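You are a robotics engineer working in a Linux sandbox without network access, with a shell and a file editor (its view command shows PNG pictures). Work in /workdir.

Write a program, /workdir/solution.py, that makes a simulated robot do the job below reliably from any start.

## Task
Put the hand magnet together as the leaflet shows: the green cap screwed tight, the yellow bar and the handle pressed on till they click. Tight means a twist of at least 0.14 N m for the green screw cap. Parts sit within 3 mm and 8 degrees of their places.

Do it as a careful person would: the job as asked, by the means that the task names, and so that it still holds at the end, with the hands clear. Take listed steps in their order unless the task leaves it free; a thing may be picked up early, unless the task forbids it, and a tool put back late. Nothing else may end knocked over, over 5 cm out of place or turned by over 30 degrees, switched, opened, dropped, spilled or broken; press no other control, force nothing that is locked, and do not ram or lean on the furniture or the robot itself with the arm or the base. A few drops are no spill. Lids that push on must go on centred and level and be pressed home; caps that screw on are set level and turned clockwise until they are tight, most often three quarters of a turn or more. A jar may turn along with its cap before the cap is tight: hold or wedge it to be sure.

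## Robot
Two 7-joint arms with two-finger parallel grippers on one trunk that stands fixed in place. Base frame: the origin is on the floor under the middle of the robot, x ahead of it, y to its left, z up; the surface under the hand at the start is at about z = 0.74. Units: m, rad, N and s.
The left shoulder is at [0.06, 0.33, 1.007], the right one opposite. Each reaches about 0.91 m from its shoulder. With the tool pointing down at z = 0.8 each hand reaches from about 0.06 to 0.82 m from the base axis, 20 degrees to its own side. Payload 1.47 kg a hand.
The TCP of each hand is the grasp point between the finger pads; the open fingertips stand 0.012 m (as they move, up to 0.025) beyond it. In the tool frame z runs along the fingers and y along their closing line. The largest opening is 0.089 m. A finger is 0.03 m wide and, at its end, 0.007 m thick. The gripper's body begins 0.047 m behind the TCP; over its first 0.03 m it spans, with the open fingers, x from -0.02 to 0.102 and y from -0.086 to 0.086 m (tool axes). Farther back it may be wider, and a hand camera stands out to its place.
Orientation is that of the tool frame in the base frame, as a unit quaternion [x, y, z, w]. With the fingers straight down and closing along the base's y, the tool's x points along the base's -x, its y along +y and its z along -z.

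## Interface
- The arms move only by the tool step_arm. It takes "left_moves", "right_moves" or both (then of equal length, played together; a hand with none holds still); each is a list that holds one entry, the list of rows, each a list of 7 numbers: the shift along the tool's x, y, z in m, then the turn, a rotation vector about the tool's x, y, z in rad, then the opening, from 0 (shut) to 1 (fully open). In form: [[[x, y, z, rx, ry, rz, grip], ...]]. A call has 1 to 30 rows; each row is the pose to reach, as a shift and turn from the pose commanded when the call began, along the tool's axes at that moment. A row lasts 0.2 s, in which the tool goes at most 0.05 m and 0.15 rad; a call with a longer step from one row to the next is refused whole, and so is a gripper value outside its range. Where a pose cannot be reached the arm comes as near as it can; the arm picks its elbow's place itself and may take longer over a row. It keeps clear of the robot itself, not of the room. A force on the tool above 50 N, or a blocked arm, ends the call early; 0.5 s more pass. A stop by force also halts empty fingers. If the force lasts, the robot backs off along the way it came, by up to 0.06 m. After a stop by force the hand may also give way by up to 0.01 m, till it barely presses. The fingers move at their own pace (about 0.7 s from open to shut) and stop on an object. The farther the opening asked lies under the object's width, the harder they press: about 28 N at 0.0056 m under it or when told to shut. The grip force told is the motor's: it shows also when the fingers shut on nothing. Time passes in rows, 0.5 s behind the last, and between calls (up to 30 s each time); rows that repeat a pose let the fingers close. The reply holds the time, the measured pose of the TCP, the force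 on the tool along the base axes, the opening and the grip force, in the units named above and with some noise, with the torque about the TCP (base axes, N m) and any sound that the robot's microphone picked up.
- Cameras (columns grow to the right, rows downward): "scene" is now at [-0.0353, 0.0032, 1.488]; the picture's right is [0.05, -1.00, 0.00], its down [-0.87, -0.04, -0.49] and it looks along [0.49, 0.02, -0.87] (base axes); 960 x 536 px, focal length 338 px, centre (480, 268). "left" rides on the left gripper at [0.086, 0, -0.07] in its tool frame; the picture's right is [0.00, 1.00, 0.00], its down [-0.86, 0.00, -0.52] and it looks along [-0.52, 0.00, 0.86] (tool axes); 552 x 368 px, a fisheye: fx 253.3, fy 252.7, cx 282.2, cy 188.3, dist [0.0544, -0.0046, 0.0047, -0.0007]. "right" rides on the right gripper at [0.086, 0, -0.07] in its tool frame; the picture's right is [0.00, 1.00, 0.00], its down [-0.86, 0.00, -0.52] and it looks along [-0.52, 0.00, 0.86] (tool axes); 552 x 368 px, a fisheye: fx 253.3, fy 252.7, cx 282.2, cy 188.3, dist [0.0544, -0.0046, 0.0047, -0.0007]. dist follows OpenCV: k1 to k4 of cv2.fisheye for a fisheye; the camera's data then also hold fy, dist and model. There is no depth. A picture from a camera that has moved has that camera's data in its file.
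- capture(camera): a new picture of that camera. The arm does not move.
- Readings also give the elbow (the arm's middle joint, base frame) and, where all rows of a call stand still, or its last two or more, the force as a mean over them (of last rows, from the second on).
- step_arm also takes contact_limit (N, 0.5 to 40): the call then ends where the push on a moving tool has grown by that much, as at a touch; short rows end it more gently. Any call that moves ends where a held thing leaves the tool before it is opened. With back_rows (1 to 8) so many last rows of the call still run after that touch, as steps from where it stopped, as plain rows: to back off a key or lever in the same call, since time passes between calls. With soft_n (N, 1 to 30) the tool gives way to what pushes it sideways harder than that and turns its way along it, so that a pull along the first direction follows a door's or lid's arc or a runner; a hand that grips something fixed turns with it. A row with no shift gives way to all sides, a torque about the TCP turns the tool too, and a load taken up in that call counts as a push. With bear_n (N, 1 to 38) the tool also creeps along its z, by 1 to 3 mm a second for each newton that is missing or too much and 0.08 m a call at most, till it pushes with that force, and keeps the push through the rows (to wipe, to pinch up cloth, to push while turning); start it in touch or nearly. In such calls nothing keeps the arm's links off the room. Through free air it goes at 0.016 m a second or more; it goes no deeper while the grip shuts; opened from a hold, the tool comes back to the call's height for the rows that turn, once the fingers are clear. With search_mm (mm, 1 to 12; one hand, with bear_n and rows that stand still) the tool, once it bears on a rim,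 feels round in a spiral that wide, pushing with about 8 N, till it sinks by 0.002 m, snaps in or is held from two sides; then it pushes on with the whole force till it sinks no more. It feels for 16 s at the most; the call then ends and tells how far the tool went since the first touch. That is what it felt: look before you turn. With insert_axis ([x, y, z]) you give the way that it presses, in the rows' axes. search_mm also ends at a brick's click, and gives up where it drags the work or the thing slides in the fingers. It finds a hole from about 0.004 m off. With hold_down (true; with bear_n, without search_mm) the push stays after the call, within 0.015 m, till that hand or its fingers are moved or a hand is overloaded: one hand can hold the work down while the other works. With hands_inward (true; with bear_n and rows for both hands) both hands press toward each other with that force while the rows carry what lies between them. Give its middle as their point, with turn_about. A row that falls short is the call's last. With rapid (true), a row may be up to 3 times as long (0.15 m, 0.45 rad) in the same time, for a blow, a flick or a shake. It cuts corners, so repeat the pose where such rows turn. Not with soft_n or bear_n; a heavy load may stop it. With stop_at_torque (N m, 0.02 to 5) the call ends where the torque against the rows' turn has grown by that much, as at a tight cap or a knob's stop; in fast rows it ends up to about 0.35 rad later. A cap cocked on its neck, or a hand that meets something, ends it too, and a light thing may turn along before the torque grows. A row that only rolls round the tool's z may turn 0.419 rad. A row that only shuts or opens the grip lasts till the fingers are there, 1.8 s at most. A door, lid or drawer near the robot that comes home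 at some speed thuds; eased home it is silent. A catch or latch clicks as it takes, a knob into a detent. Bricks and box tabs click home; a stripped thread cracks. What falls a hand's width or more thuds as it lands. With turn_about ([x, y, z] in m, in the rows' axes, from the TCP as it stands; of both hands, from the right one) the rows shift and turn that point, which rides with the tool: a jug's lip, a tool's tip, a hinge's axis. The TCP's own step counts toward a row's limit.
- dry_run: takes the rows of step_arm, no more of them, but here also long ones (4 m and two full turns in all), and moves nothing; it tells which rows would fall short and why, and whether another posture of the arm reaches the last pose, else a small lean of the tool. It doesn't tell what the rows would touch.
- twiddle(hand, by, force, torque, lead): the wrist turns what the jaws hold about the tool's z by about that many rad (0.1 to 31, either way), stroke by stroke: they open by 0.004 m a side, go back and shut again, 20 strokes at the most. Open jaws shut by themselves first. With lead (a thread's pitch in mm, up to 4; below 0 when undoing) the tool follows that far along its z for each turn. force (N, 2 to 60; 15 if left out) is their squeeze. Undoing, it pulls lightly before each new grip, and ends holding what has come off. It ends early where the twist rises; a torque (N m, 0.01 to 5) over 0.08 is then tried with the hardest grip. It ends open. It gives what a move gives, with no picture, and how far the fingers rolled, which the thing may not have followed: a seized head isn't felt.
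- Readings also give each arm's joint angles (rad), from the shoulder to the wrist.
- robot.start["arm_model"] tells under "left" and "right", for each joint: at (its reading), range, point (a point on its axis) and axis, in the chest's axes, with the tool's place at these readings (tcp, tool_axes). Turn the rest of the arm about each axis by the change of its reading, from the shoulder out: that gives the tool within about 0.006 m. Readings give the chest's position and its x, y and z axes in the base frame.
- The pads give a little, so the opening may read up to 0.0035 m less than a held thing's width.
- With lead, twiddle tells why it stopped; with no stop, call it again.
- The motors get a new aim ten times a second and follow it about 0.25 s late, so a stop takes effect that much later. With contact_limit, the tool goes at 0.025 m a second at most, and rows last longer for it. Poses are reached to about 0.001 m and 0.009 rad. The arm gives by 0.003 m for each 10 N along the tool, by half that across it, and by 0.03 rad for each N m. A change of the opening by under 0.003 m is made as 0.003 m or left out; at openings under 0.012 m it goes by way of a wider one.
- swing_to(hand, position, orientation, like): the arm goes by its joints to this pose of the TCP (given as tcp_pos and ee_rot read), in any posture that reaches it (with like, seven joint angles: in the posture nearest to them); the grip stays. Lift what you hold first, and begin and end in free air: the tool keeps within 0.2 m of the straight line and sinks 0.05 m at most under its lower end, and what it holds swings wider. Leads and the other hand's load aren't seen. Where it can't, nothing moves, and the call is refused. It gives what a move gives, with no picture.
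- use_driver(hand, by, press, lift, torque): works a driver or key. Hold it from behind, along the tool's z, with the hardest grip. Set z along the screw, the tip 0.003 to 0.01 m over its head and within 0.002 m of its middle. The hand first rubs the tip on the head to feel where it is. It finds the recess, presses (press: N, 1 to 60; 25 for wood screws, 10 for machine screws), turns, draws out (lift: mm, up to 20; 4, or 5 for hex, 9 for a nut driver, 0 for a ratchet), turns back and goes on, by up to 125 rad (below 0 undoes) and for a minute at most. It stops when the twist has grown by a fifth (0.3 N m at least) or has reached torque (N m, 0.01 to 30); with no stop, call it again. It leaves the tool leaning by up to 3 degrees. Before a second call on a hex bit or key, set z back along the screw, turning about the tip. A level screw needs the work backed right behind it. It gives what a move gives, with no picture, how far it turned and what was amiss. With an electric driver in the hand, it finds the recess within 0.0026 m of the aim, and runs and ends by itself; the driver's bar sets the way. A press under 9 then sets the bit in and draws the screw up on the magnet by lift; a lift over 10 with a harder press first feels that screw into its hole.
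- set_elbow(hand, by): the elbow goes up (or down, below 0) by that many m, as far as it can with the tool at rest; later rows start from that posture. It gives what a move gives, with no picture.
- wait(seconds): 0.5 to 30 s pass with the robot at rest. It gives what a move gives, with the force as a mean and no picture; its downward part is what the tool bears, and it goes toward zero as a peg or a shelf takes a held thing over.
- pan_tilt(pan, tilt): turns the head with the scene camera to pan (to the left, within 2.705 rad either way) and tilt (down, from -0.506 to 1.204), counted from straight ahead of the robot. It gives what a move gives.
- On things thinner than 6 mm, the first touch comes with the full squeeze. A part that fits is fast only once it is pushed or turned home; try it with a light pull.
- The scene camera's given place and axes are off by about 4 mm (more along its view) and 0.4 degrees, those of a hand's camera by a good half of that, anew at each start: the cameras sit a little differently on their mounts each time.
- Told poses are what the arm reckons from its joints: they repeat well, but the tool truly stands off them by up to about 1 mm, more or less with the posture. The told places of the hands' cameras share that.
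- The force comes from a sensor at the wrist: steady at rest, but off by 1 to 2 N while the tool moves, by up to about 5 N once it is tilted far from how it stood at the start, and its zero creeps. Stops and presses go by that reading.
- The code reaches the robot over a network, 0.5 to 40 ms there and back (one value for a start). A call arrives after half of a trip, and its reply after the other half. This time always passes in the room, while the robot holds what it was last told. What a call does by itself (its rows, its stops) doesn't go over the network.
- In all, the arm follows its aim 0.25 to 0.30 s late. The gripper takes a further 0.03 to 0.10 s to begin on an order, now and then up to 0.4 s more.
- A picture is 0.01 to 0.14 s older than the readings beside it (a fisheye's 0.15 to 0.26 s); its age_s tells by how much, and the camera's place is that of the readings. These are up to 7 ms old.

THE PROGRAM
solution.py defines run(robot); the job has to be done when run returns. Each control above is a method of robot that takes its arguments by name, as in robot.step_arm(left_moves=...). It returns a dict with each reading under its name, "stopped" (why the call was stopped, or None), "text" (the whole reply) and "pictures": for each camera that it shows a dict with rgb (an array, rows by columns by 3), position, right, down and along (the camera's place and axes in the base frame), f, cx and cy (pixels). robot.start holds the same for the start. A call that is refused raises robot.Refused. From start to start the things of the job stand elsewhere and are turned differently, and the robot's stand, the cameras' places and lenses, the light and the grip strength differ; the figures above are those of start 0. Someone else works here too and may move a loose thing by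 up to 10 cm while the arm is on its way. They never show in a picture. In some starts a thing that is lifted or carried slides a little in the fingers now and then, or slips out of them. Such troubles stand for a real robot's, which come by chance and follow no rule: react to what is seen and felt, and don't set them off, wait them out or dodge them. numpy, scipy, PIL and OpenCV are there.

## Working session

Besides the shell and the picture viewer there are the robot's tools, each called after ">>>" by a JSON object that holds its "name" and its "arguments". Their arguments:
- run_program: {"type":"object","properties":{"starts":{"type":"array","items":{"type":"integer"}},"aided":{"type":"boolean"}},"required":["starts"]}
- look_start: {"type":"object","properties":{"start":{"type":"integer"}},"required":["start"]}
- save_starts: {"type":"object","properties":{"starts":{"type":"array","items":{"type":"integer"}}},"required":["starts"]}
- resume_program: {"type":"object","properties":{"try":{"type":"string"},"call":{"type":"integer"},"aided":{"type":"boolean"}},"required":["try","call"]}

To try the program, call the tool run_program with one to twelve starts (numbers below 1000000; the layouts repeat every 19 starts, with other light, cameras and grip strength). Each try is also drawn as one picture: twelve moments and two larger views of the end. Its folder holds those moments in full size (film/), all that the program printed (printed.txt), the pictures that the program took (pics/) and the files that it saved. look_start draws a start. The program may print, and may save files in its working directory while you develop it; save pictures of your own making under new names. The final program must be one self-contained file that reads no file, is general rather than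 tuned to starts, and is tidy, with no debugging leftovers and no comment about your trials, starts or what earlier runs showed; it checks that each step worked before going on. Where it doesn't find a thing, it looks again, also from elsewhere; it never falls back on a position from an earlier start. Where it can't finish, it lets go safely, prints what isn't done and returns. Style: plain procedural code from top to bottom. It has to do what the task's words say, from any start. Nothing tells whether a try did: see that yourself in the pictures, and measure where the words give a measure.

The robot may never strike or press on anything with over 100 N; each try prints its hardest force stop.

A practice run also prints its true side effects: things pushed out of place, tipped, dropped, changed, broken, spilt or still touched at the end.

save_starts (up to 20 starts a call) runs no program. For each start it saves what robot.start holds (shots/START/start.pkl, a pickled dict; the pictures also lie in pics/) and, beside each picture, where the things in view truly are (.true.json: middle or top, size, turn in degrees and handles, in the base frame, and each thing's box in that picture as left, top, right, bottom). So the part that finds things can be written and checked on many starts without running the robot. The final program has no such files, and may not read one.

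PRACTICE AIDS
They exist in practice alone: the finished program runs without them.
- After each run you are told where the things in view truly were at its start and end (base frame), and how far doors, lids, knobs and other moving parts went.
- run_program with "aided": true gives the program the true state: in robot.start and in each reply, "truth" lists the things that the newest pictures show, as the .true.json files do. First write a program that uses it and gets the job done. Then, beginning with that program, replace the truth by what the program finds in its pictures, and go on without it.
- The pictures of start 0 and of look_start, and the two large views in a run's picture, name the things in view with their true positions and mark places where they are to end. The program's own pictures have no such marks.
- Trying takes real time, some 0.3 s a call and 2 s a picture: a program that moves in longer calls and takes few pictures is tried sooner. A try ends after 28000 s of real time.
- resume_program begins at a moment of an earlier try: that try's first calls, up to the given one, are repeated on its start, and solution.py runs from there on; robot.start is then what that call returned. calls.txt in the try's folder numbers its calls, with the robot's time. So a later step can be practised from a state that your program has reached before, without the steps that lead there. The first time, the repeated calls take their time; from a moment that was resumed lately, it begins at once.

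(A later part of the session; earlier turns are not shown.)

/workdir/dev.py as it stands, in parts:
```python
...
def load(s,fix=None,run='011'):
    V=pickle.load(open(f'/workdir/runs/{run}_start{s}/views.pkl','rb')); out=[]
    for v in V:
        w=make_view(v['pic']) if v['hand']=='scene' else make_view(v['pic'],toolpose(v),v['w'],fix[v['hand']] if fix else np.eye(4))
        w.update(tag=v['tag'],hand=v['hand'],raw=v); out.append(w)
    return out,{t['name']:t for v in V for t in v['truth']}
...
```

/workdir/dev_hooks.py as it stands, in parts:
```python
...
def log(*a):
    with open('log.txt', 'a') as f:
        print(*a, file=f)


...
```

>>> {"name": "run_program", "arguments": {"starts": [48,49,50,51,53,54,56,38], "aided": true}}

```text
start 48: the program ran to its end; ended at 431 s after 227 calls; force stops 0; side effects: none; picture: runs/028_start48/film.png
truly, at the start (base frame, m): brass pull rod middle [0.457, 0.284, 0.801], turned -73.0 degrees; ring magnet middle [0.571, 0.328, 0.755], turned -26.0 degrees; buffer ring middle [0.442, 0.147, 0.753], turned 12.0 degrees; return spring middle [0.543, 0.031, 0.765], turned 134.0 degrees; green screw cap middle [0.551, -0.068, 0.757], turned -39.0 degrees; yellow release bar middle [0.526, 0.176, 0.757], turned -148.0 degrees; bow handle middle [0.427, 0.048, 0.764], turned 29.0 degrees; magnet can middle [0.59, 0.08, 0.782], turned -90.0 degrees; magnet work board middle [0.56, 0.08, 0.754], turned -90.0 degrees
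truly, at the end (base frame, m): brass pull rod middle [0.594, 0.078, 0.807], turned -101.0 degrees; ring magnet middle [0.574, 0.326, 0.755], turned -26.0 degrees; buffer ring middle [0.445, 0.146, 0.753], turned 12.0 degrees; return spring middle [0.546, 0.029, 0.765], turned 134.0 degrees; green screw cap middle [0.593, 0.078, 0.811], turned 111.0 degrees; yellow release bar middle [0.529, 0.174, 0.757], turned -148.0 degrees; bow handle middle [0.43, 0.047, 0.764], turned 29.0 degrees

start 49: the program ran to its end; ended at 372 s after 199 calls; force stops 0; side effects: none; picture: runs/028_start49/film.png
truly, at the start (base frame, m): brass pull rod middle [0.438, 0.291, 0.751], turned 173.0 degrees; ring magnet middle [0.446, 0.13, 0.755], turned 104.0 degrees; buffer ring middle [0.366, -0.191, 0.753], turned -147.0 degrees; return spring middle [0.314, 0.135, 0.765], turned 59.0 degrees; green screw cap middle [0.299, 0.012, 0.757], turned 75.0 degrees; yellow release bar middle [0.271, -0.216, 0.751], turned 61.0 degrees; bow handle middle [0.33, -0.34, 0.764], turned -138.0 degrees; magnet can middle [0.44, -0.07, 0.782], turned -90.0 degrees; magnet work board middle [0.41, -0.07, 0.754], turned -90.0 degrees; hand magnet leaflet middle [0.661, -0.14, 0.873], turned -91.0 degrees
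truly, at the end (base frame, m): brass pull rod middle [0.442, -0.069, 0.807], turned 175.0 degrees; ring magnet middle [0.447, 0.131, 0.755], turned 104.0 degrees; buffer ring middle [0.368, -0.19, 0.753], turned -147.0 degrees; return spring middle [0.315, 0.136, 0.765], turned 59.0 degrees; green screw cap middle [0.442, -0.069, 0.811], turned -30.0 degrees; yellow release bar middle [0.266, -0.216, 0.748], turned 65.0 degrees; bow handle middle [0.331, -0.34, 0.764], turned -139.0 degrees; bright steel tab middle [0.575, -0.531, 0.764], turned -90.0 degrees; black plastic sleeve middle [0.575, -0.567, 0.761], turned -90.0 degrees; rusty reject tab middle [0.575, -0.603, 0.764], turned -90.0 degrees; bright steel tab middle [0.575, -0.639, 0.764], turned -90.0 degrees

start 50: the program ran to its end; ended at 473 s after 260 calls; force stops 0; side effects: none; picture: runs/028_start50/film.png
truly, at the start (base frame, m): brass pull rod middle [0.51, -0.001, 0.801], turned 103.0 degrees; ring magnet middle [0.377, 0.236, 0.751], turned -3.0 degrees; buffer ring middle [0.539, 0.349, 0.753], turned -80.0 degrees; return spring middle [0.413, 0.038, 0.765], turned 0.0 degrees; green screw cap middle [0.566, -0.096, 0.757], turned 97.0 degrees; yellow release bar middle [0.36, 0.072, 0.748], turned -3.0 degrees; bow handle middle [0.411, -0.151, 0.764], turned -102.0 degrees; magnet can middle [0.54, 0.08, 0.782], turned -90.0 degrees; magnet work board middle [0.51, 0.08, 0.754], turned -90.0 degrees
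truly, at the end (base frame, m): brass pull rod middle [0.542, 0.081, 0.807], turned 109.0 degrees; ring magnet middle [0.378, 0.236, 0.751], turned -2.0 degrees; buffer ring middle [0.54, 0.35, 0.753], turned -80.0 degrees; return spring middle [0.414, 0.039, 0.765], turned 0.0 degrees; green screw cap middle [0.542, 0.081, 0.811], turned -113.0 degrees; yellow release bar middle [0.36, 0.072, 0.748], turned -3.0 degrees; bow handle middle [0.411, -0.151, 0.764], turned -102.0 degrees

start 51: the program ran to its end; ended at 1649 s after 904 calls; force stops 0; side effects: none; picture: runs/028_start51/film.png
truly, at the start (base frame, m): brass pull rod middle [0.441, 0.184, 0.801], turned -70.0 degrees; ring magnet middle [0.461, 0.281, 0.755], turned 88.0 degrees; buffer ring middle [0.469, -0.079, 0.753], turned 177.0 degrees; return spring middle [0.41, 0.261, 0.765], turned 169.0 degrees; green screw cap middle [0.571, -0.2, 0.757], turned 54.0 degrees; yellow release bar middle [0.419, -0.116, 0.757], turned -117.0 degrees; bow handle middle [0.578, -0.053, 0.773], turned 148.0 degrees; magnet can middle [0.54, 0.03, 0.782], turned -90.0 degrees; magnet work board middle [0.51, 0.03, 0.754], turned -90.0 degrees; bright steel tab middle [0.675, -0.431, 0.764], turned -90.0 degrees
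truly, at the end (base frame, m): brass pull rod middle [0.54, 0.031, 0.807], turned -75.0 degrees; ring magnet middle [0.461, 0.281, 0.755], turned 88.0 degrees; buffer ring middle [0.469, -0.079, 0.753], turned 177.0 degrees; return spring middle [0.41, 0.261, 0.765], turned 169.0 degrees; green screw cap middle [0.66, -0.162, 0.748], turned 90.0 degrees; yellow release bar middle [0.419, -0.116, 0.757], turned -117.0 degrees; bow handle middle [0.578, -0.053, 0.773], turned 148.0 degrees
Not done: cap (too many calls).

start 53: the program ran to its end; ended at 520 s after 283 calls; force stops 0; side effects: none; picture: runs/028_start53/film.png
truly, at the start (base frame, m): brass pull rod middle [0.587, 0.151, 0.801], turned 119.0 degrees; ring magnet middle [0.495, 0.28, 0.755], turned -175.0 degrees; buffer ring middle [0.436, -0.059, 0.751], turned -68.0 degrees; return spring middle [0.399, -0.012, 0.756], turned -176.0 degrees; green screw cap middle [0.589, -0.054, 0.757], turned -112.0 degrees; yellow release bar middle [0.489, -0.122, 0.757], turned -134.0 degrees; bow handle middle [0.531, -0.209, 0.764], turned 127.0 degrees; magnet can middle [0.59, 0.08, 0.782], turned -90.0 degrees; magnet work board middle [0.56, 0.08, 0.754], turned -90.0 degrees
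truly, at the end (base frame, m): brass pull rod middle [0.592, 0.081, 0.807], turned 112.0 degrees; ring magnet middle [0.497, 0.281, 0.755], turned -175.0 degrees; buffer ring middle [0.436, -0.058, 0.751], turned -64.0 degrees; return spring middle [0.399, -0.012, 0.756], turned -176.0 degrees; green screw cap middle [0.592, 0.082, 0.811], turned -84.0 degrees; yellow release bar middle [0.491, -0.121, 0.757], turned -134.0 degrees; bow handle middle [0.533, -0.207, 0.764], turned 127.0 degrees

start 54: the program ran to its end; ended at 427 s after 228 calls; force stops 0; side effects: none; picture: runs/028_start54/film.png
truly, at the start (base frame, m): brass pull rod middle [0.411, 0.169, 0.792], turned 105.0 degrees; ring magnet middle [0.622, 0.254, 0.755], turned 1.0 degrees; buffer ring middle [0.474, 0.132, 0.753], turned 21.0 degrees; return spring middle [0.517, -0.247, 0.765], turned 139.0 degrees; green screw cap middle [0.62, -0.168, 0.757], turned 33.0 degrees; yellow release bar middle [0.454, -0.173, 0.757], turned 121.0 degrees; bow handle middle [0.458, -0.057, 0.769], turned 178.0 degrees; magnet can middle [0.59, 0.03, 0.782], turned -90.0 degrees; magnet work board middle [0.56, 0.03, 0.754], turned -90.0 degrees
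truly, at the end (base frame, m): brass pull rod middle [0.592, 0.031, 0.807], turned 97.0 degrees; ring magnet middle [0.623, 0.255, 0.755], turned 1.0 degrees; buffer ring middle [0.475, 0.133, 0.753], turned 21.0 degrees; return spring middle [0.518, -0.246, 0.765], turned 139.0 degrees; green screw cap middle [0.592, 0.032, 0.811], turned -165.0 degrees; yellow release bar middle [0.455, -0.172, 0.757], turned 121.0 degrees; bow handle middle [0.459, -0.056, 0.769], turned 178.0 degrees

start 56: the program ran to its end; ended at 378 s after 201 calls; force stops 0; side effects: none; picture: runs/028_start56/film.png
truly, at the start (base frame, m): brass pull rod middle [0.335, 0.286, 0.801], turned 19.0 degrees; ring magnet middle [0.327, 0.143, 0.755], turned 86.0 degrees; buffer ring middle [0.256, 0.174, 0.744], turned 109.0 degrees; return spring middle [0.452, 0.003, 0.765], turned 20.0 degrees; green screw cap middle [0.278, 0.027, 0.754], turned -85.0 degrees; yellow release bar middle [0.446, -0.145, 0.757], turned 45.0 degrees; bow handle middle [0.452, -0.065, 0.769], turned 172.0 degrees; magnet can middle [0.44, 0.08, 0.782], turned -90.0 degrees; magnet work board middle [0.41, 0.08, 0.754], turned -90.0 degrees; hand magnet leaflet middle [0.736, 0.095, 0.873], turned -97.0 degrees
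truly, at the end (base frame, m): brass pull rod middle [0.442, 0.081, 0.807], turned 29.0 degrees; ring magnet middle [0.328, 0.144, 0.755], turned 86.0 degrees; buffer ring middle [0.256, 0.174, 0.744], turned 109.0 degrees; return spring middle [0.453, 0.004, 0.765], turned 20.0 degrees; green screw cap middle [0.442, 0.082, 0.811], turned -152.0 degrees; yellow release bar middle [0.447, -0.143, 0.757], turned 45.0 degrees; bow handle middle [0.453, -0.064, 0.769], turned 172.0 degrees; bright steel tab middle [0.575, -0.489, 0.764], turned -90.0 degrees; rusty reject tab middle [0.575, -0.453, 0.764], turned -90.0 degrees; blue pack middle [0.58, -0.62, 0.755], turned -90.0 degrees

start 38: the program ran to its end; ended at 369 s after 199 calls; force stops 0; side effects: none; picture: runs/028_start38/film.png
truly, at the start (base frame, m): brass pull rod middle [0.381, -0.059, 0.801], turned 48.0 degrees; ring magnet middle [0.27, 0.191, 0.746], turned -127.0 degrees; buffer ring middle [0.343, 0.323, 0.753], turned -99.0 degrees; return spring middle [0.397, 0.21, 0.765], turned -88.0 degrees; green screw cap middle [0.467, -0.111, 0.757], turned 12.0 degrees; yellow release bar middle [0.313, -0.111, 0.757], turned -170.0 degrees; bow handle middle [0.382, -0.213, 0.764], turned -139.0 degrees; magnet can middle [0.44, 0.08, 0.782], turned -90.0 degrees; magnet work board middle [0.41, 0.08, 0.754], turned -90.0 degrees; hand magnet leaflet middle [0.712, 0.159, 0.873], turned -100.0 degrees; black plastic sleeve middle [0.575, -0.417, 0.761], turned -90.0 degrees; black plastic sleeve middle [0.625, -0.399, 0.761], turned -90.0 degrees; rusty reject tab middle [0.575, -0.453, 0.764], turned -90.0 degrees
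truly, at the end (base frame, m): brass pull rod middle [0.442, 0.081, 0.807], turned 59.0 degrees; ring magnet middle [0.27, 0.191, 0.746], turned -127.0 degrees; buffer ring middle [0.344, 0.324, 0.753], turned -99.0 degrees; return spring middle [0.398, 0.212, 0.765], turned -88.0 degrees; green screw cap middle [0.442, 0.082, 0.811], turned 28.0 degrees; yellow release bar middle [0.314, -0.11, 0.757], turned -170.0 degrees; bow handle middle [0.383, -0.212, 0.764], turned -140.0 degrees; bright steel tab middle [0.575, -0.489, 0.764], turned -90.0 degrees; rusty reject tab middle [0.575, -0.453, 0.764], turned -90.0 degrees
```

```bash
cd /workdir && python digest.py 028; grep -v "^  view \|^    #" runs/028_start51/log.txt | sed -n '/flipcap/,$p' | cut -c1-200 | head -90
```

```text
--- 38 layout 0
   s:cap.79 s:han.68 s:rod.82 s:bar.58 s:mag.80 s:buf.79 s:spr.52
   ROD@36 [l 0/0] t789 sit.58
   FLIPCAP@64 [r 60/60 aside] THUD s:cap.55 flipped_cap
   CAP@100 [r 60/120 aside] s:cap.76 [r 0/0] goal.38 t807 sit.63 cap814.5/1.4 TQ cap810.5/1.4 END601s
--- 48 layout 10
   s:cap.79 s:han.67 s:rod.72 s:bar.65 s:mag.85 s:buf.76 s:spr.75
   ROD@37 [l 0/0] t789 sit.56
   FLIPCAP@64 [r 60/60 aside] THUD s:cap.65 flipped_cap
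   CAP@99 [l 60/120 aside] s:cap.80 [l 0/0] t846 goal.39 t846 t848 t812 sit.69 cap814.9/0.4 TQ cap811./0.4 END679s
--- 49 layout 11
   s:cap.82 s:han.66 s:rod.70 s:bar.73 s:mag.88 s:buf.82 s:spr.71
   ROD@37 [l 53/45] t789 sit.61
   FLIPCAP@66 [r 60/60 aside] s:cap.65 flipped_cap
   CAP@101 [r 60/120 aside] s:cap.80 [r 0/0] goal.38 t813 sit.66 cap814.4/0.4 TQ cap810.7/0.4 END622s
--- 50 layout 12
   s:cap.83 s:han.25 s:rod.85 s:bar.68 s:mag.85 s:buf.75 s:spr.71
   ROD@37 s:han.69 s:han.72 [l 0/0] t788 sit.49
   FLIPCAP@94 [r 60/60 aside] s:cap.55 [r 63/45 aside] there.38 s:cap.65 flipped_cap
   CAP@162 [r 60/120 aside] s:cap.81 [r 0/0] t807 sit.71 cap815.6/0.5 TQ cap811.7/0.6 END689s
--- 51 layout 13
   s:cap.72 s:han.61 s:rod.74 s:bar.58 s:mag.83 s:buf.91 s:spr.62
   ROD@35 [l 0/0] t789 sit.48
   FLIPCAP@62 [r 60/60 aside] s:cap.30 s:cap.77 s:cap.29 s:cap.21 s:cap.72 s:cap.30 s:cap.61 s:cap.29 s:cap.66 s:cap.30 s:cap.31 s:cap.28 s:cap.76 flipped_cap
   CAP@267 NOPLAN s:cap.29 s:cap.75 s:cap.28 s:cap.34 s:cap.72 s:cap.29 s:cap.67 s:cap.30 s:cap.24 s:cap.68 s:cap.28 s:cap.27 s:cap.77 NOPLAN s:cap.28 s:cap.75 s:cap.30 s:cap.24 s:cap.72 s:cap.29 s:cap.62 s:cap.30 s:cap.67 s:cap.30 s:cap.67 s:cap.29 s:cap.29 s:cap.72 NOPLAN s:cap.29 s:cap.76 s:cap.29 s:cap.24 s:cap.72 s:cap.29 s:cap.67 s:cap.29 s:cap.66 s:cap.29 s:cap.67 s:cap.29 s:cap.29 s:cap.75 NOPLAN s:cap.28 s:cap.75 s:cap.30 s:cap.64 RuntimeError: END1550s
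--- 53 layout 15
   s:cap.75 s:han.64 s:rod.63 s:bar.60 s:mag.74 s:buf.80 s:spr.39
   ROD@36 s:spr.37 s:spr.59 [l 0/0] STOP(in row 4 (left hand): the held thing left the tool; the commanded pose) LOST s:rod.61 [l 0/0] t789 sit.44
   FLIPCAP@117 [l 60/60 aside] THUD s:cap.75 [r 60/60 aside] THUD s:cap.60 flipped_cap
   CAP@185 [r 60/120 aside] s:cap.75 [r 0/0] t812 sit.66 cap815.5/0.8 TQ cap811.5/0.9 END744s
--- 54 layout 16
   s:cap.78 s:han.63 s:rod.82 s:bar.49 s:mag.88 s:buf.82 s:spr.56
   ROD@35 [l 0/0] t789 sit.60
   FLIPCAP@62 [r 60/60 aside] THUD s:cap.62 flipped_cap
   CAP@97 [r 60/120 aside] s:cap.59 [r 60/120 aside] s:cap.76 [r 0/0] t807 sit.66 cap814.6/0.5 TQ cap810.6/0.5 END673s
--- 56 layout 18
   s:cap.75 s:han.68 s:rod.80 s:bar.45 s:mag.81 s:buf.79 s:spr.66
   ROD@39 [l 15/15] t789 sit.45
   FLIPCAP@66 [r 61/60 aside] REFUSED THUD s:cap.63 flipped_cap
   CAP@104 [r 60/120 aside] s:cap.81 [r 7/0] t807 sit.71 cap815.1/1.3 TQ cap811.2/1.5 END603s
===== flipcap after call 62
PLAN cap right merit 9.1 pick lean 60 place lean 60 cam up 0.87 heading -999 open 0.069 depth 7.4 aside -12.0 hold 0.009 low 0.805 [-0.14  0.5  -0.06  2.13  1.37  1.11 -2.57] None
neighbour handle 0.52
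neighbour bar 0.53
there 0.74 cap [ 571.5 -198.7  756.6] tilt 0.1 yaw -149.6 ERR [ 0.5  1.3 -0.4] true tilt 0 yaw 54.0
neighbour handle 0.52
neighbour bar 0.58
neighbour buffer 0.75
there 0.67 cap [ 571.5 -199.5  757.2] tilt 0.1 yaw -149.6 ERR [0.5 0.5 0.2] true tilt 0 yaw 54.0
search 0.30 cap [ 648.6 -167.1  768.7] tilt 104.2 yaw 113.8 ERR [-11.4  -5.1  20.7] true tilt 180 yaw 90.0
search 0.77 cap [ 658.9 -160.4  749.6] tilt 180.0 yaw -140.0 ERR [-1.1  1.6  1.6] true tilt 180 yaw 90.0
search 0.29 cap [ 650.6 -167.1  766.2] tilt 101.0 yaw 121.0 ERR [-9.4 -5.1 18.2] true tilt 180 yaw 90.0
search 0.21 cap [ 644.8 -162.6  765.3] tilt 100.6 yaw 119.1 ERR [-15.2  -0.6  17.3] true tilt 180 yaw 90.0
search 0.72 cap [ 661.8 -161.9  747.8] tilt 180.0 yaw -142.1 ERR [ 1.8  0.1 -0.2] true tilt 180 yaw 90.0
search 0.30 cap [ 650.7 -166.   765.5] tilt 106.1 yaw 116.7 ERR [-9.3 -4.  17.5] true tilt 180 yaw 90.0
search 0.61 cap [ 661.7 -164.2  745.6] tilt 180.0 yaw -80.6 ERR [ 1.7 -2.2 -2.4] true tilt 180 yaw 90.0
search 0.29 cap [ 649.6 -167.2  767.4] tilt 98.3 yaw 121.2 ERR [-10.4  -5.2  19.4] true tilt 180 yaw 90.0
search 0.66 cap [ 660.5 -160.7  748. ] tilt 180.0 yaw -9.9 ERR [ 0.5  1.3 -0. ] true tilt 180 yaw 90.0
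search 0.30 cap [ 650.2 -167.6  767. ] tilt 99.7 yaw 123.0 ERR [-9.8 -5.6 19. ] true tilt 180 yaw 90.0
search 0.31 cap [ 640.4 -141.2  770.5] tilt 109.3 yaw -132.2 ERR [-19.6  20.8  22.5] true tilt 180 yaw 90.0
search 0.28 cap [ 647.8 -167.3  768.8] tilt 101.3 yaw 114.5 ERR [-12.2  -5.3  20.8] true tilt 180 yaw 90.0
search 0.76 cap [ 658.8 -160.3  749.7] tilt 180.0 yaw -138.3 ERR [-1.2  1.7  1.7] true tilt 180 yaw 90.0
NOTE flipped cap
===== cap after call 267 real 573s
PLAN cap None
search 0.29 cap [ 650.1 -167.3  766.9] tilt 100.2 yaw 122.2 ERR [-9.9 -5.3 18.9] true tilt 180 yaw 90.0
search 0.75 cap [ 658.9 -160.2  749.9] tilt 180.0 yaw -149.8 ERR [-1.1  1.8  1.9] true tilt 180 yaw 90.0
search 0.28 cap [ 649.9 -166.8  767.8] tilt 105.6 yaw 118.0 ERR [-10.1  -4.8  19.8] true tilt 180 yaw 90.0
search 0.34 cap [ 661.4 -158.8  747.9] tilt 8.6 yaw 2.8 ERR [ 1.4  3.2 -0.1] true tilt 180 yaw 90.0
search 0.72 cap [ 661.8 -161.6  747.9] tilt 180.0 yaw -149.9 ERR [ 1.8  0.4 -0.1] true tilt 180 yaw 90.0
search 0.29 cap [ 649.5 -165.9  766.7] tilt 100.0 yaw 116.1 ERR [-10.5  -3.9  18.7] true tilt 180 yaw 90.0
search 0.67 cap [ 660.7 -160.7  747.2] tilt 180.0 yaw -73.0 ERR [ 0.7  1.3 -0.8] true tilt 180 yaw 90.0
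search 0.30 cap [ 650.4 -165.9  766.1] tilt 106.0 yaw 116.8 ERR [-9.6 -3.9 18.1] true tilt 180 yaw 90.0
search 0.24 cap [ 650.7 -168.9  764.3] tilt 116.0 yaw -174.6 ERR [-9.3 -6.9 16.3] true tilt 180 yaw 90.0
search 0.68 cap [ 660.6 -161.8  747.4] tilt 180.0 yaw -140.5 ERR [ 0.6  0.2 -0.6] true tilt 180 yaw 90.0
search 0.28 cap [ 649.7 -167.9  767.9] tilt 98.7 yaw 124.4 ERR [-10.3  -5.9  19.9] true tilt 180 yaw 90.0
search 0.27 cap [ 648.6 -167.7  769.5] tilt 103.9 yaw 118.3 ERR [-11.4  -5.7  21.5] true tilt 180 yaw 90.0
search 0.77 cap [ 658.6 -159.8  750.1] tilt 180.0 yaw -122.4 ERR [-1.4  2.2  2.1] true tilt 180 yaw 90.0
PLAN cap None
search 0.28 cap [ 649.1 -167.1  768.7] tilt 104.2 yaw 117.4 ERR [-10.9  -5.1  20.7] true tilt 180 yaw 90.0
search 0.75 cap [ 658.8 -160.3  749.8] tilt 180.0 yaw -137.4 ERR [-1.2  1.7  1.8] true tilt 180 yaw 90.0
search 0.30 cap [ 649.6 -166.6  767.5] tilt 105.1 yaw 115.9 ERR [-10.4  -4.6  19.5] true tilt 180 yaw 90.0
search 0.24 cap [ 641.6 -162.9  765.3] tilt 103.3 yaw -61.3 ERR [-18.4  -0.9  17.3] true tilt 180 yaw 90.0
search 0.72 cap [ 661.7 -161.6  748. ] tilt 180.0 yaw -139.9 ERR [1.7 0.4 0. ] true tilt 180 yaw 90.0
search 0.29 cap [ 649.9 -167.   767.7] tilt 104.9 yaw 118.1 ERR [-10.1  -5.   19.7] true tilt 180 yaw 90.0
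search 0.62 cap [ 659.  -162.5  745.8] tilt 0.0 yaw -138.9 ERR [-1.  -0.5 -2.2] true tilt 180 yaw 90.0
search 0.30 cap [ 649.5 -167.   768.1] tilt 105.3 yaw 116.4 ERR [-10.5  -5.   20.1] true tilt 180 yaw 90.0
search 0.67 cap [ 660.4 -160.7  748. ] tilt 180.0 yaw -5.8 ERR [0.4 1.3 0. ] true tilt 180 yaw 90.0
search 0.30 cap [ 650.4 -167.   766.3] tilt 100.4 yaw 120.8 ERR [-9.6 -5.  18.3] true tilt 180 yaw 90.0
search 0.67 cap [ 660.6 -161.8  747.5] tilt 180.0 yaw -177.6 ERR [ 0.6  0.2 -0.5] true tilt 180 yaw 90.0
search 0.29 cap [ 649.8 -166.6  767.3] tilt 105.5 yaw 115.6 ERR [-10.2  -4.6  19.3] true tilt 180 yaw 90.0
search 0.29 cap [ 650.1 -166.5  767.2] tilt 105.7 yaw 116.5 ERR [-9.9 -4.5 19.2] true tilt 180 yaw 90.0
search 0.72 cap [ 658.4 -159.6  750.3] tilt 180.0 yaw -142.7 ERR [-1.6  2.4  2.3] true tilt 180 yaw 90.0
PLAN cap None
search 0.29 cap [ 649.8 -166.6  767.5] tilt 105.3 yaw 116.6 ERR [-10.2  -4.6  19.5] true tilt 180 yaw 90.0
search 0.76 cap [ 658.6 -159.9  749.9] tilt 180.0 yaw -137.6 ERR [-1.4  2.1  1.9] true tilt 180 yaw 90.0
search 0.29 cap [ 650.2 -167.5  766.9] tilt 100.5 yaw 121.7 ERR [-9.8 -5.5 18.9] true tilt 180 yaw 90.0
search 0.24 cap [ 641.2 -165.8  768.6] tilt 106.7 yaw 119.2 ERR [-18.8  -3.8  20.6] true tilt 180 yaw 90.0
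search 0.72 cap [ 661.6 -161.7  748. ] tilt 180.0 yaw -115.0 ERR [ 1.6  0.3 -0. ] true tilt 180 yaw 90.0
search 0.29 cap [ 650.  -167.6  767.5] tilt 99.5 yaw 122.7 ERR [-10.   -5.6  19.5] true tilt 180 yaw 90.0
search 0.67 cap [ 659.1 -160.1  746.8] tilt 0.0 yaw -99.0 ERR [-0.9  1.9 -1.2] true tilt 180 yaw 90.0
search 0.29 cap [ 649.7 -167.6  767.7] tilt 99.9 yaw 121.8 ERR [-10.3  -5.6  19.7] true tilt 180 yaw 90.0
search 0.66 cap [ 660.6 -160.6  747.8] tilt 180.0 yaw -15.2 ERR [ 0.6  1.4 -0.2] true tilt 180 yaw 90.0
search 0.29 cap [ 650.9 -167.7  766.2] tilt 100.4 yaw 123.4 ERR [-9.1 -5.7 18.2] true tilt 180 yaw 90.0
search 0.67 cap [ 660.4 -161.6  747.6] tilt 180.0 yaw -159.9 ERR [ 0.4  0.4 -0.4] true tilt 180 yaw 90.0
search 0.29 cap [ 650.7 -167.4  766.2] tilt 100.2 yaw 122.7 ERR [-9.3 -5.4 18.2] true tilt 180 yaw 90.0
search 0.29 cap [ 650.1 -166.9  766.9] tilt 100.5 yaw 120.1 ERR [-9.9 -4.9 18.9] true tilt 180 yaw 90.0
search 0.75 cap [ 658.6 -159.9  750. ] tilt 180.0 yaw -138.9 ERR [-1.4  2.1  2. ] true tilt 180 yaw 90.0
PLAN cap None
search 0.28 cap [ 648.8 -167.6  769.3] tilt 103.0 yaw 119.3 ERR [-11.2  -5.6  21.3] true tilt 180 yaw 90.0
search 0.75 cap [ 658.5 -159.8  750.2] tilt 180.0 yaw -123.3 ERR [-1.5  2.2  2.2] true tilt 180 yaw 90.0
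search 0.30 cap [ 650.  -166.5  767.4] tilt 105.4 yaw 116.2 ERR [-10.   -4.5  19.4] true tilt 180 yaw 90.0
search 0.64 cap [ 661.2 -161.4  747.1] tilt 180.0 yaw -122.1 ERR [ 1.2  0.6 -0.9] true tilt 180 yaw 90.0
Traceback (most recent call last):
  File "solution.py", line 1448, in run
    fit_part(to_do[0])
    ~~~~~~~~^^^^^^^^^^
  File "solution.py", line 1432, in fit_part
    side = put_on(name)
  File "solution.py", line 1406, in put_on
    find_missing()
    ~~~~~~~~~~~~^^
  File "solution.py", line 847, in find_missing
    search_from(last_seen[name])
    ~~~~~~~~~~~^^^^^^^^^^^^^^^^^
  File "solution.py", line 817, in search_from
    views = [registered(side, shot) for shot in turn_and_look(side, spot)]
                                                ~~~~~~~~~~~~~^^^^^^^^^^^^
  File "solution.py", line 744, in turn_and_look
    glide(side, T @ turned(Z, quarter))
```

```bash
cd /workdir && cat > t40.py <<'EOF'
import glob,re,pickle,numpy as np,json
for f in sorted(glob.glob('runs/01[6-9]_*/log.txt')+glob.glob('runs/027_*/log.txt')):
    L=[l for l in open(f) if not l.startswith('  ')]
    try: st=pickle.load(open(f.replace('log.txt','state_rod.pkl'),'rb'))
    except Exception as e: continue
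    b=st['where']['board'][:3,3]*1e3
    last=None
    for l in L:
        m=re.match(r'(there|search) ([\d.]+) (\w+) \[\s*([-\d.]+)\s+([-\d.]+)\s+([-\d.]+)',l)
        if not m: continue
        k,s,n=m.group(1),float(m.group(2)),m.group(3); p=np.array([float(x) for x in m.groups()[3:]])
        if k=='there' and s<0.3: last=(n,p,s)
        elif k=='search' and last and last[0]==n and s>0.45:
            d=p-last[1]
            if np.linalg.norm(d)>15: print(f[5:16],n,'from',np.round(last[1]-b),'to',np.round(p-b),'d',np.round(np.linalg.norm(d)))
            last=None
EOF
OMP_NUM_THREADS=1 python t40.py; cat layouts.py | head -30; OMP_NUM_THREADS=1 python layouts.py | head -80
```

```text
016_start20 cap from [-131.  -63.    6.] to [-165. -110.   -0.] d 59.0
016_start21 bar from [-96. 145.   9.] to [-66. 224.   9.] d 84.0
016_start22 magnet from [ 55. 251.   7.] to [-17. 239.   5.] d 73.0
016_start26 bar from [-31. 178.   9.] to [-35. 194.  10.] d 16.0
016_start26 bar from [-29. 185.   9.] to [-20. 250.  10.] d 65.0
016_start26 bar from [-19. 234.  11.] to [-21. 250.  10.] d 17.0
016_start28 buffer from [41. 60.  5.] to [-201.  387.    2.] d 406.0
016_start28 cap from [  62. -183.    8.] to [  64. -224.    9.] d 41.0
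018_start31 bar from [  53. -127.   14.] to [  57. -229.   12.] d 102.0
018_start31 bar from [  62. -230.   16.] to [ 33. 205.  20.] d 436.0
018_start31 bar from [ 30. 201.  20.] to [  56. -220.   15.] d 422.0
018_start31 bar from [  56. -228.   12.] to [ 33. 181.  23.] d 410.0
019_start30 magnet from [ 36. 205.   7.] to [  8. 250.   8.] d 53.0
019_start31 bar from [   1. -114.    9.] to [-17. -50.   9.] d 66.0
019_start39 buffer from [-202.  364.    1.] to [  27. -269.   16.] d 673.0
019_start39 buffer from [  32. -269.   16.] to [-193.  442.    1.] d 745.0
019_start41 buffer from [-41.  67.   5.] to [ 7. 52.  5.] d 51.0
019_start44 cap from [  42. -219.    7.] to [  37. -165.    8.] d 54.0
027_start64 bar from [-64. 195.   9.] to [-96. 140.   8.] d 63.0
import json,pickle
import numpy as np
names=['magnet work board','magnet can','brass pull rod','ring magnet','buffer ring','return spring','green screw cap','yellow release bar','bow handle','hand magnet leaflet']
for s in range(19):
    d=json.load(open(f'shots/{s}/pics/000_scene.true.json'))
    st=pickle.load(open(f'shots/{s}/start.pkl','rb'))
    print('--- start',s, st['left_tcp_pos'], st['right_tcp_pos'], st['head pan, tilt'] if 'head pan, tilt' in st else '', st['chest position'], st['chest axes'][0])
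    for n in names:
        for t in d['things']:
            if t['name']==n: print('  %-20s'%n,t['centre'],t['size'],t['yaw'],t['tilt'],t['foot_top_z'])
    print('  others:',[(t['name'],t['centre']) for t in d['things'] if t['name'] not in names][:4])
--- start 0 [0.353, 0.1691, 1.0955] [0.4402, -0.1413, 1.0264] [0.049, 1.056] [0.0001, 0.0001, 1.007] [1.0, 0.0004, 0.0]
  magnet work board    [0.41, 0.08, 0.754] [0.56, 0.24, 0.029] -90.0 0 [0.74, 0.769]
  magnet can           [0.44, 0.08, 0.782] [0.046, 0.046, 0.062] -90.0 0 [0.751, 0.813]
  brass pull rod       [0.381, -0.059, 0.801] [0.039, 0.039, 0.104] 48.0 0 [0.749, 0.853]
  ring magnet          [0.27, 0.191, 0.746] [0.038, 0.038, 0.012] -127.0 0 [0.74, 0.752]
  buffer ring          [0.343, 0.323, 0.753] [0.028, 0.028, 0.009] -99.0 0 [0.749, 0.758]
  return spring        [0.397, 0.21, 0.765] [0.016, 0.015, 0.033] -88.0 0 [0.749, 0.782]
  green screw cap      [0.467, -0.111, 0.757] [0.059, 0.059, 0.016] 12.0 0 [0.749, 0.765]
  yellow release bar   [0.313, -0.111, 0.757] [0.042, 0.016, 0.02] -170.0 90 [0.749, 0.765]
  bow handle           [0.382, -0.213, 0.764] [0.076, 0.061, 0.114] -139.0 97 [0.727, 0.802]
  hand magnet leaflet  [0.712, 0.159, 0.873] [0.42, 0.193, 0.265] -100.0 0 [0.74, 1.005]
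  others: [('bright steel tab', [0.575, -0.381, 0.764]), ('black plastic sleeve', [0.575, -0.417, 0.761]), ('black plastic sleeve', [0.625, -0.399, 0.761]), ('rusty reject tab', [0.575, -0.453, 0.764])]
--- start 1 [0.379, 0.2656, 1.065] [0.4548, -0.0866, 1.0513] [0.23, 1.047] [-0.0, -0.0, 1.007] [1.0, 0.0004, 0.0]
  magnet work board    [0.46, 0.08, 0.754] [0.56, 0.24, 0.029] -90.0 0 [0.74, 0.769]
  magnet can           [0.49, 0.08, 0.782] [0.046, 0.046, 0.062] -90.0 0 [0.751, 0.813]
  brass pull rod       [0.253, 0.193, 0.745] [0.039, 0.039, 0.104] -144.0 106 [0.709, 0.781]
  ring magnet          [0.41, 0.321, 0.755] [0.038, 0.038, 0.012] 16.0 0 [0.749, 0.761]
  buffer ring          [0.506, 0.304, 0.753] [0.028, 0.028, 0.009] -158.0 0 [0.749, 0.758]
  return spring        [0.477, 0.186, 0.765] [0.016, 0.015, 0.033] -144.0 0 [0.749, 0.782]
  green screw cap      [0.336, 0.024, 0.756] [0.059, 0.059, 0.016] 44.0 17 [0.736, 0.776]
  yellow release bar   [0.361, -0.126, 0.757] [0.042, 0.016, 0.02] -109.0 90 [0.749, 0.765]
  bow handle           [0.501, -0.076, 0.769] [0.076, 0.061, 0.114] -171.0 103 [0.726, 0.811]
  hand magnet leaflet  [0.768, -0.006, 0.873] [0.42, 0.193, 0.265] -102.0 0 [0.74, 1.005]
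  others: [('bright steel tab', [0.625, -0.381, 0.764])]
--- start 2 [0.4127, 0.2096, 1.0573] [0.4411, -0.1405, 1.0341] [0.236, 1.073] [-0.0, 0.0001, 1.0069] [1.0, 0.0004, 0.0]
  magnet work board    [0.41, 0.08, 0.754] [0.56, 0.24, 0.029] -90.0 0 [0.74, 0.769]
  magnet can           [0.44, 0.08, 0.782] [0.046, 0.046, 0.062] -90.0 0 [0.751, 0.813]
  brass pull rod       [0.375, 0.147, 0.801] [0.039, 0.039, 0.104] -105.0 0 [0.749, 0.853]
  ring magnet          [0.401, 0.32, 0.755] [0.038, 0.038, 0.012] 69.0 0 [0.749, 0.761]
  buffer ring          [0.25, 0.041, 0.744] [0.028, 0.028, 0.009] -24.0 0 [0.74, 0.749]
  return spring        [0.456, 0.024, 0.765] [0.016, 0.015, 0.033] -22.0 0 [0.749, 0.782]
  green screw cap      [0.463, -0.126, 0.757] [0.059, 0.059, 0.016] -75.0 0 [0.749, 0.765]
  yellow release bar   [0.312, 0.213, 0.757] [0.042, 0.016, 0.02] 60.0 90 [0.749, 0.765]
  bow handle           [0.366, -0.05, 0.769] [0.076, 0.061, 0.114] 107.0 103 [0.726, 0.811]
  hand magnet leaflet  [0.724, 0.058, 0.873] [0.42, 0.193, 0.265] -77.0 0 [0.74, 1.005]
  others: [('bright steel tab', [0.575, -0.381, 0.764]), ('black plastic sleeve', [0.575, -0.417, 0.761]), ('black plastic sleeve', [0.625, -0.399, 0.761]), ('rusty reject tab', [0.575, -0.453, 0.764])]
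--- start 3 [0.4153, 0.2035, 1.0164] [0.3716, -0.1235, 1.1003] [0.237, 1.068] [0.0002, -0.0001, 1.0071] [1.0, 0.0004, 0.0]
  magnet work board    [0.41, 0.03, 0.754] [0.56, 0.24, 0.029] -90.0 0 [0.74, 0.769]
  magnet can           [0.44, 0.03, 0.782] [0.046, 0.046, 0.062] -90.0 0 [0.751, 0.813]
  brass pull rod       [0.368, 0.4, 0.752] [0.039, 0.039, 0.104] -171.0 99 [0.717, 0.786]
  ring magnet          [0.467, 0.277, 0.755] [0.038, 0.038, 0.012] 70.0 0 [0.749, 0.761]
  buffer ring          [0.37, 0.099, 0.753] [0.028, 0.028, 0.009] 165.0 0 [0.749, 0.758]
  return spring        [0.467, -0.032, 0.765] [0.016, 0.015, 0.033] 142.0 0 [0.749, 0.782]
  green screw cap      [0.332, 0.006, 0.757] [0.059, 0.059, 0.016] -106.0 0 [0.749, 0.765]
  yellow release bar   [0.274, -0.089, 0.748] [0.042, 0.016, 0.02] 102.0 90 [0.74, 0.756]
  bow handle           [0.45, -0.219, 0.764] [0.076, 0.061, 0.114] 10.0 108 [0.717, 0.81]
  hand magnet leaflet  [0.686, -0.025, 0.873] [0.42, 0.193, 0.265] -98.0 0 [0.74, 1.005]
  others: []
--- start 4 [0.4547, 0.2624, 1.0141] [0.4219, -0.191, 1.0633] [0.169, 0.988] [-0.0, -0.0001, 1.007] [1.0, 0.0004, 0.0]
  magnet work board    [0.51, 0.03, 0.754] [0.56, 0.24, 0.029] -90.0 0 [0.74, 0.769]
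  magnet can           [0.54, 0.03, 0.782] [0.046, 0.046, 0.062] -90.0 0 [0.751, 0.813]
  brass pull rod       [0.464, -0.089, 0.801] [0.039, 0.039, 0.104] 161.0 0 [0.749, 0.853]
  ring magnet          [0.386, 0.029, 0.754] [0.038, 0.038, 0.012] -62.0 26 [0.737, 0.77]
  buffer ring          [0.355, 0.213, 0.744] [0.028, 0.028, 0.009] 175.0 0 [0.74, 0.749]
  return spring        [0.519, -0.059, 0.765] [0.016, 0.015, 0.033] 54.0 0 [0.749, 0.782]
  green screw cap      [0.569, -0.176, 0.757] [0.059, 0.059, 0.016] -117.0 0 [0.749, 0.765]
  yellow release bar   [0.375, -0.127, 0.748] [0.042, 0.016, 0.02] 87.0 90 [0.74, 0.756]
  bow handle           [0.489, 0.14, 0.77] [0.076, 0.061, 0.114] 89.0 101 [0.728, 0.812]
  hand magnet leaflet  [0.771, 0.106, 0.873] [0.42, 0.193, 0.265] -92.0 0 [0.74, 1.005]
  others: []
--- start 5 [0.5834, 0.3223, 1.021] [0.4409, -0.1402, 1.0377] [0.038, 1.065] [0.0, -0.0002, 1.0071] [1.0, 0.0004, 0.0]
  magnet work board    [0.41, 0.03, 0.754] [0.56, 0.24, 0.029] -90.0 0 [0.74, 0.769]
  magnet can           [0.44, 0.03, 0.782] [0.046, 0.046, 0.062] -90.0 0 [0.751, 0.813]
  brass pull rod       [0.422, 0.105, 0.801] [0.039, 0.039, 0.104] 38.0 0 [0.749, 0.853]
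  ring magnet          [0.419, 0.299, 0.755] [0.038, 0.038, 0.012] 132.0 0 [0.749, 0.761]
  buffer ring          [0.248, 0.18, 0.744] [0.028, 0.028, 0.009] 143.0 0 [0.74, 0.749]
  return spring        [0.267, -0.121, 0.748] [0.016, 0.015, 0.033] 91.0 90 [0.74, 0.755]
  green screw cap      [0.286, 0.059, 0.756] [0.059, 0.059, 0.016] 15.0 17 [0.738, 0.774]
  yellow release bar   [0.262, -0.042, 0.748] [0.042, 0.016, 0.02] 23.0 90 [0.74, 0.756]
  bow handle           [0.438, -0.141, 0.771] [0.076, 0.061, 0.114] -97.0 100 [0.725, 0.818]
  hand magnet leaflet  [0.714, -0.011, 0.873] [0.42, 0.193, 0.265] -76.0 0 [0.74, 1.005]
  others: [('bright steel tab', [0.575, -0.431, 0.764]), ('black plastic sleeve', [0.575, -0.467, 0.761])]
--- start 6 [0.462, 0.0281, 1.0617] [0.4014, -0.3195, 1.0537] [-0.223, 0.944] [0.0, -0.0, 1.007] [1.0, 0.0004, 0.0]
  magnet work board    [0.51, -0.07, 0.754] [0.56, 0.24, 0.029] -90.0 0 [0.74, 0.769]
  magnet can           [0.54, -0.07, 0.782] [0.046, 0.046, 0.062] -90.0 0 [0.751, 0.813]
  brass pull rod       [0.474, -0.225, 0.801] [0.039, 0.039, 0.104] 92.0 0 [0.749, 0.853]
  ring magnet          [0.425, 0.038, 0.755] [0.038, 0.038, 0.012] -90.0 0 [0.749, 0.761]
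  buffer ring          [0.507, 0.027, 0.753] [0.028, 0.028, 0.009] -108.0 0 [0.749, 0.758]
  return spring        [0.534, 0.08, 0.765] [0.016, 0.015, 0.033] -98.0 0 [0.749, 0.782]
  green screw cap      [0.547, -0.295, 0.757] [0.059, 0.059, 0.016] 121.0 0 [0.749, 0.765]Traceback (most recent call last):
  File "/workdir/layouts.py", line 10, in <module>
    if t['name']==n: print('  %-20s'%n,t['centre'],t['size'],t['yaw'],t['tilt'],t['foot_top_z'])
                     ~~~~~^^^^^^^^^^^^^^^^^^^^^^^^^^^^^^^^^^^^^^^^^^^^^^^^^^^^^^^^^^^^^^^^^^^^^^
BrokenPipeError: [Errno 32] Broken pipe
```

```bash
cd /workdir && cat t15.py; cat dev.py | head -40; nproc; python - <<'EOF'
import json
import numpy as np
for s in range(19):
    d=json.load(open(f'shots/{s}/pics/000_scene.true.json'))
    T={t['name']:t for t in d['things']}
    if 'hand magnet leaflet' in T and 'magnet work board' in T:
        l,b=T['hand magnet leaflet'],T['magnet work board']
        c=np.array(l['centre'][:2])-b['centre'][:2]; a=np.radians(l['yaw']+90)
        n=np.array([np.cos(a),np.sin(a)]); t=np.array([-n[1],n[0]])
        print(s,np.round(c,3),l['yaw'],l['size'],[np.round(c-n*l['size'][1]/2+k*t*l['size'][0]/2,3) for k in(-1,1)])
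EOF
```

```text
from dev import *
st=pickle.load(open('shots/0/start.pkl','rb'))
class R: start=st
for s in map(int,sys.argv[1:]):
    start_up(R); where.update(pickle.load(open(f'where{s}.pkl','rb'))); print('--',s)
    for n in [n for n in ORDER if n in where]:
        t0=time.process_time(); p=plan_for(n,[],True) or plan_for(n,[],False); print('%.1fs'%(time.process_time()-t0),end=' '); log_plan(n,p)
        where[n]=on_can(HEIGHTS[n]['seat'],90); fitted.append(n)
import glob,pickle,sys,time
exec('\n'.join(open(f).read() for f in sorted(glob.glob('/workdir/src/*.py'))+['/workdir/dev_hooks.py']))
log=print
np.set_printoptions(precision=2,suppress=True,linewidth=200)
def toolpose(v):
    T=np.eye(4); T[:3,:3]=Rotation.from_quat(v['quat']).as_matrix(); T[:3,3]=v['tcp']; return T
def load(s,fix=None,run='011'):
    V=pickle.load(open(f'/workdir/runs/{run}_start{s}/views.pkl','rb')); out=[]
    for v in V:
        w=make_view(v['pic']) if v['hand']=='scene' else make_view(v['pic'],toolpose(v),v['w'],fix[v['hand']] if fix else np.eye(4))
        w.update(tag=v['tag'],hand=v['hand'],raw=v); out.append(w)
    return out,{t['name']:t for v in V for t in v['truth']}
def draw(view,items,zoom=3,size=None,at=None,mask=False):
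    """items: list of point arrays (base frame)"""
    px=[project(view,p) for p in items if len(p)]
    im=np.ascontiguousarray(np.uint8(view['rgb'])[:,:,::-1])
    if mask: im[view["free"]<.5]//=2
    if size:
        c=project(view,np.array(at)) if at is not None else np.vstack(px).mean(0); o=np.round(c-size/2)
        im=cv2.warpAffine(im,np.float32([[1,0,-o[0]],[0,1,-o[1]]]),(size,size))
    else: o=np.zeros(2)
    im=cv2.resize(im,None,fx=zoom,fy=zoom,interpolation=cv2.INTER_CUBIC)
    for k,P in enumerate(px):
        for u in ((P-o+.5)*zoom-.5): cv2.circle(im,(int(round(u[0])),int(round(u[1]))),1 if zoom>2.5 else 0,[(0,0,255),(255,0,0),(255,0,255),(0,255,255)][k%4],-1)
    return im
def sheet(ims,n,name='v.png'):
    ims=list(ims)
    while len(ims)%n: ims.append(ims[0]*0)
    cv2.imwrite('/workdir/'+name,np.vstack([np.hstack(ims[i:i+n]) for i in range(0,len(ims),n)]))
def label(im,t): cv2.putText(im,t,(3,14),0,0.45,(0,0,255),1); return im
NAMES=dict(cap='green screw cap',handle='bow handle',rod='brass pull rod',bar='yellow release bar',magnet='ring magnet',buffer='buffer ring',spring='return spring',can='magnet can',board='magnet work board')
MID=dict(cap=.008,handle=.0572,rod=.052,bar=.010,magnet=.006,buffer=.0045,spring=.0165,can=.031)
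def err(n,P,T):
    t=T[NAMES[n]]; e=(carry(P,MID[n]*Z)-t['centre'])*1e3; tilt=np.degrees(np.arccos(P[2,2]))
    return e,tilt-t['tilt']
def register(v,B):
    B1=fit(MODELS['board'],B,[v],reaches=(4,3,2,1.5,1),slack=(.002,)*3+(.008,)*3)
    v['pose']=B@np.linalg.inv(B1)@v['pose']; add_colours(v,B)
2
0 [0.302 0.079] -100.0 [0.42, 0.193, 0.265] [array([ 0.17 , -0.111]), array([0.243, 0.303])]
1 [ 0.308 -0.086] -102.0 [0.42, 0.193, 0.265] [array([ 0.17 , -0.271]), array([0.257, 0.139])]
2 [ 0.314 -0.022] -77.0 [0.42, 0.193, 0.265] [array([ 0.267, -0.248]), array([0.173, 0.161])]
3 [ 0.276 -0.055] -98.0 [0.42, 0.193, 0.265] [array([ 0.151, -0.25 ]), array([0.21 , 0.166])]
4 [0.261 0.076] -92.0 [0.42, 0.193, 0.265] [array([ 0.157, -0.131]), array([0.172, 0.289])]
5 [ 0.304 -0.041] -76.0 [0.42, 0.193, 0.265] [array([ 0.261, -0.268]), array([0.16 , 0.139])]
6 [ 0.29  -0.046] -79.0 [0.42, 0.193, 0.265] [array([ 0.235, -0.271]), array([0.155, 0.142])]
7 [0.328 0.015] -72.0 [0.42, 0.193, 0.265] [array([ 0.301, -0.215]), array([0.171, 0.185])]
8 [ 0.321 -0.02 ] -106.0 [0.42, 0.193, 0.265] [array([ 0.17 , -0.195]), array([0.286, 0.208])]
11 [ 0.251 -0.07 ] -91.0 [0.42, 0.193, 0.265] [array([ 0.151, -0.278]), array([0.158, 0.142])]
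12 [ 0.296 -0.082] -75.0 [0.42, 0.193, 0.265] [array([ 0.257, -0.31 ]), array([0.148, 0.096])]
13 [ 0.281 -0.057] -93.0 [0.42, 0.193, 0.265] [array([ 0.174, -0.262]), array([0.196, 0.158])]
17 [ 0.317 -0.053] -105.0 [0.42, 0.193, 0.265] [array([ 0.169, -0.231]), array([0.278, 0.175])]
18 [0.326 0.014] -98.0 [0.42, 0.193, 0.265] [array([ 0.201, -0.181]), array([0.26 , 0.235])]
```

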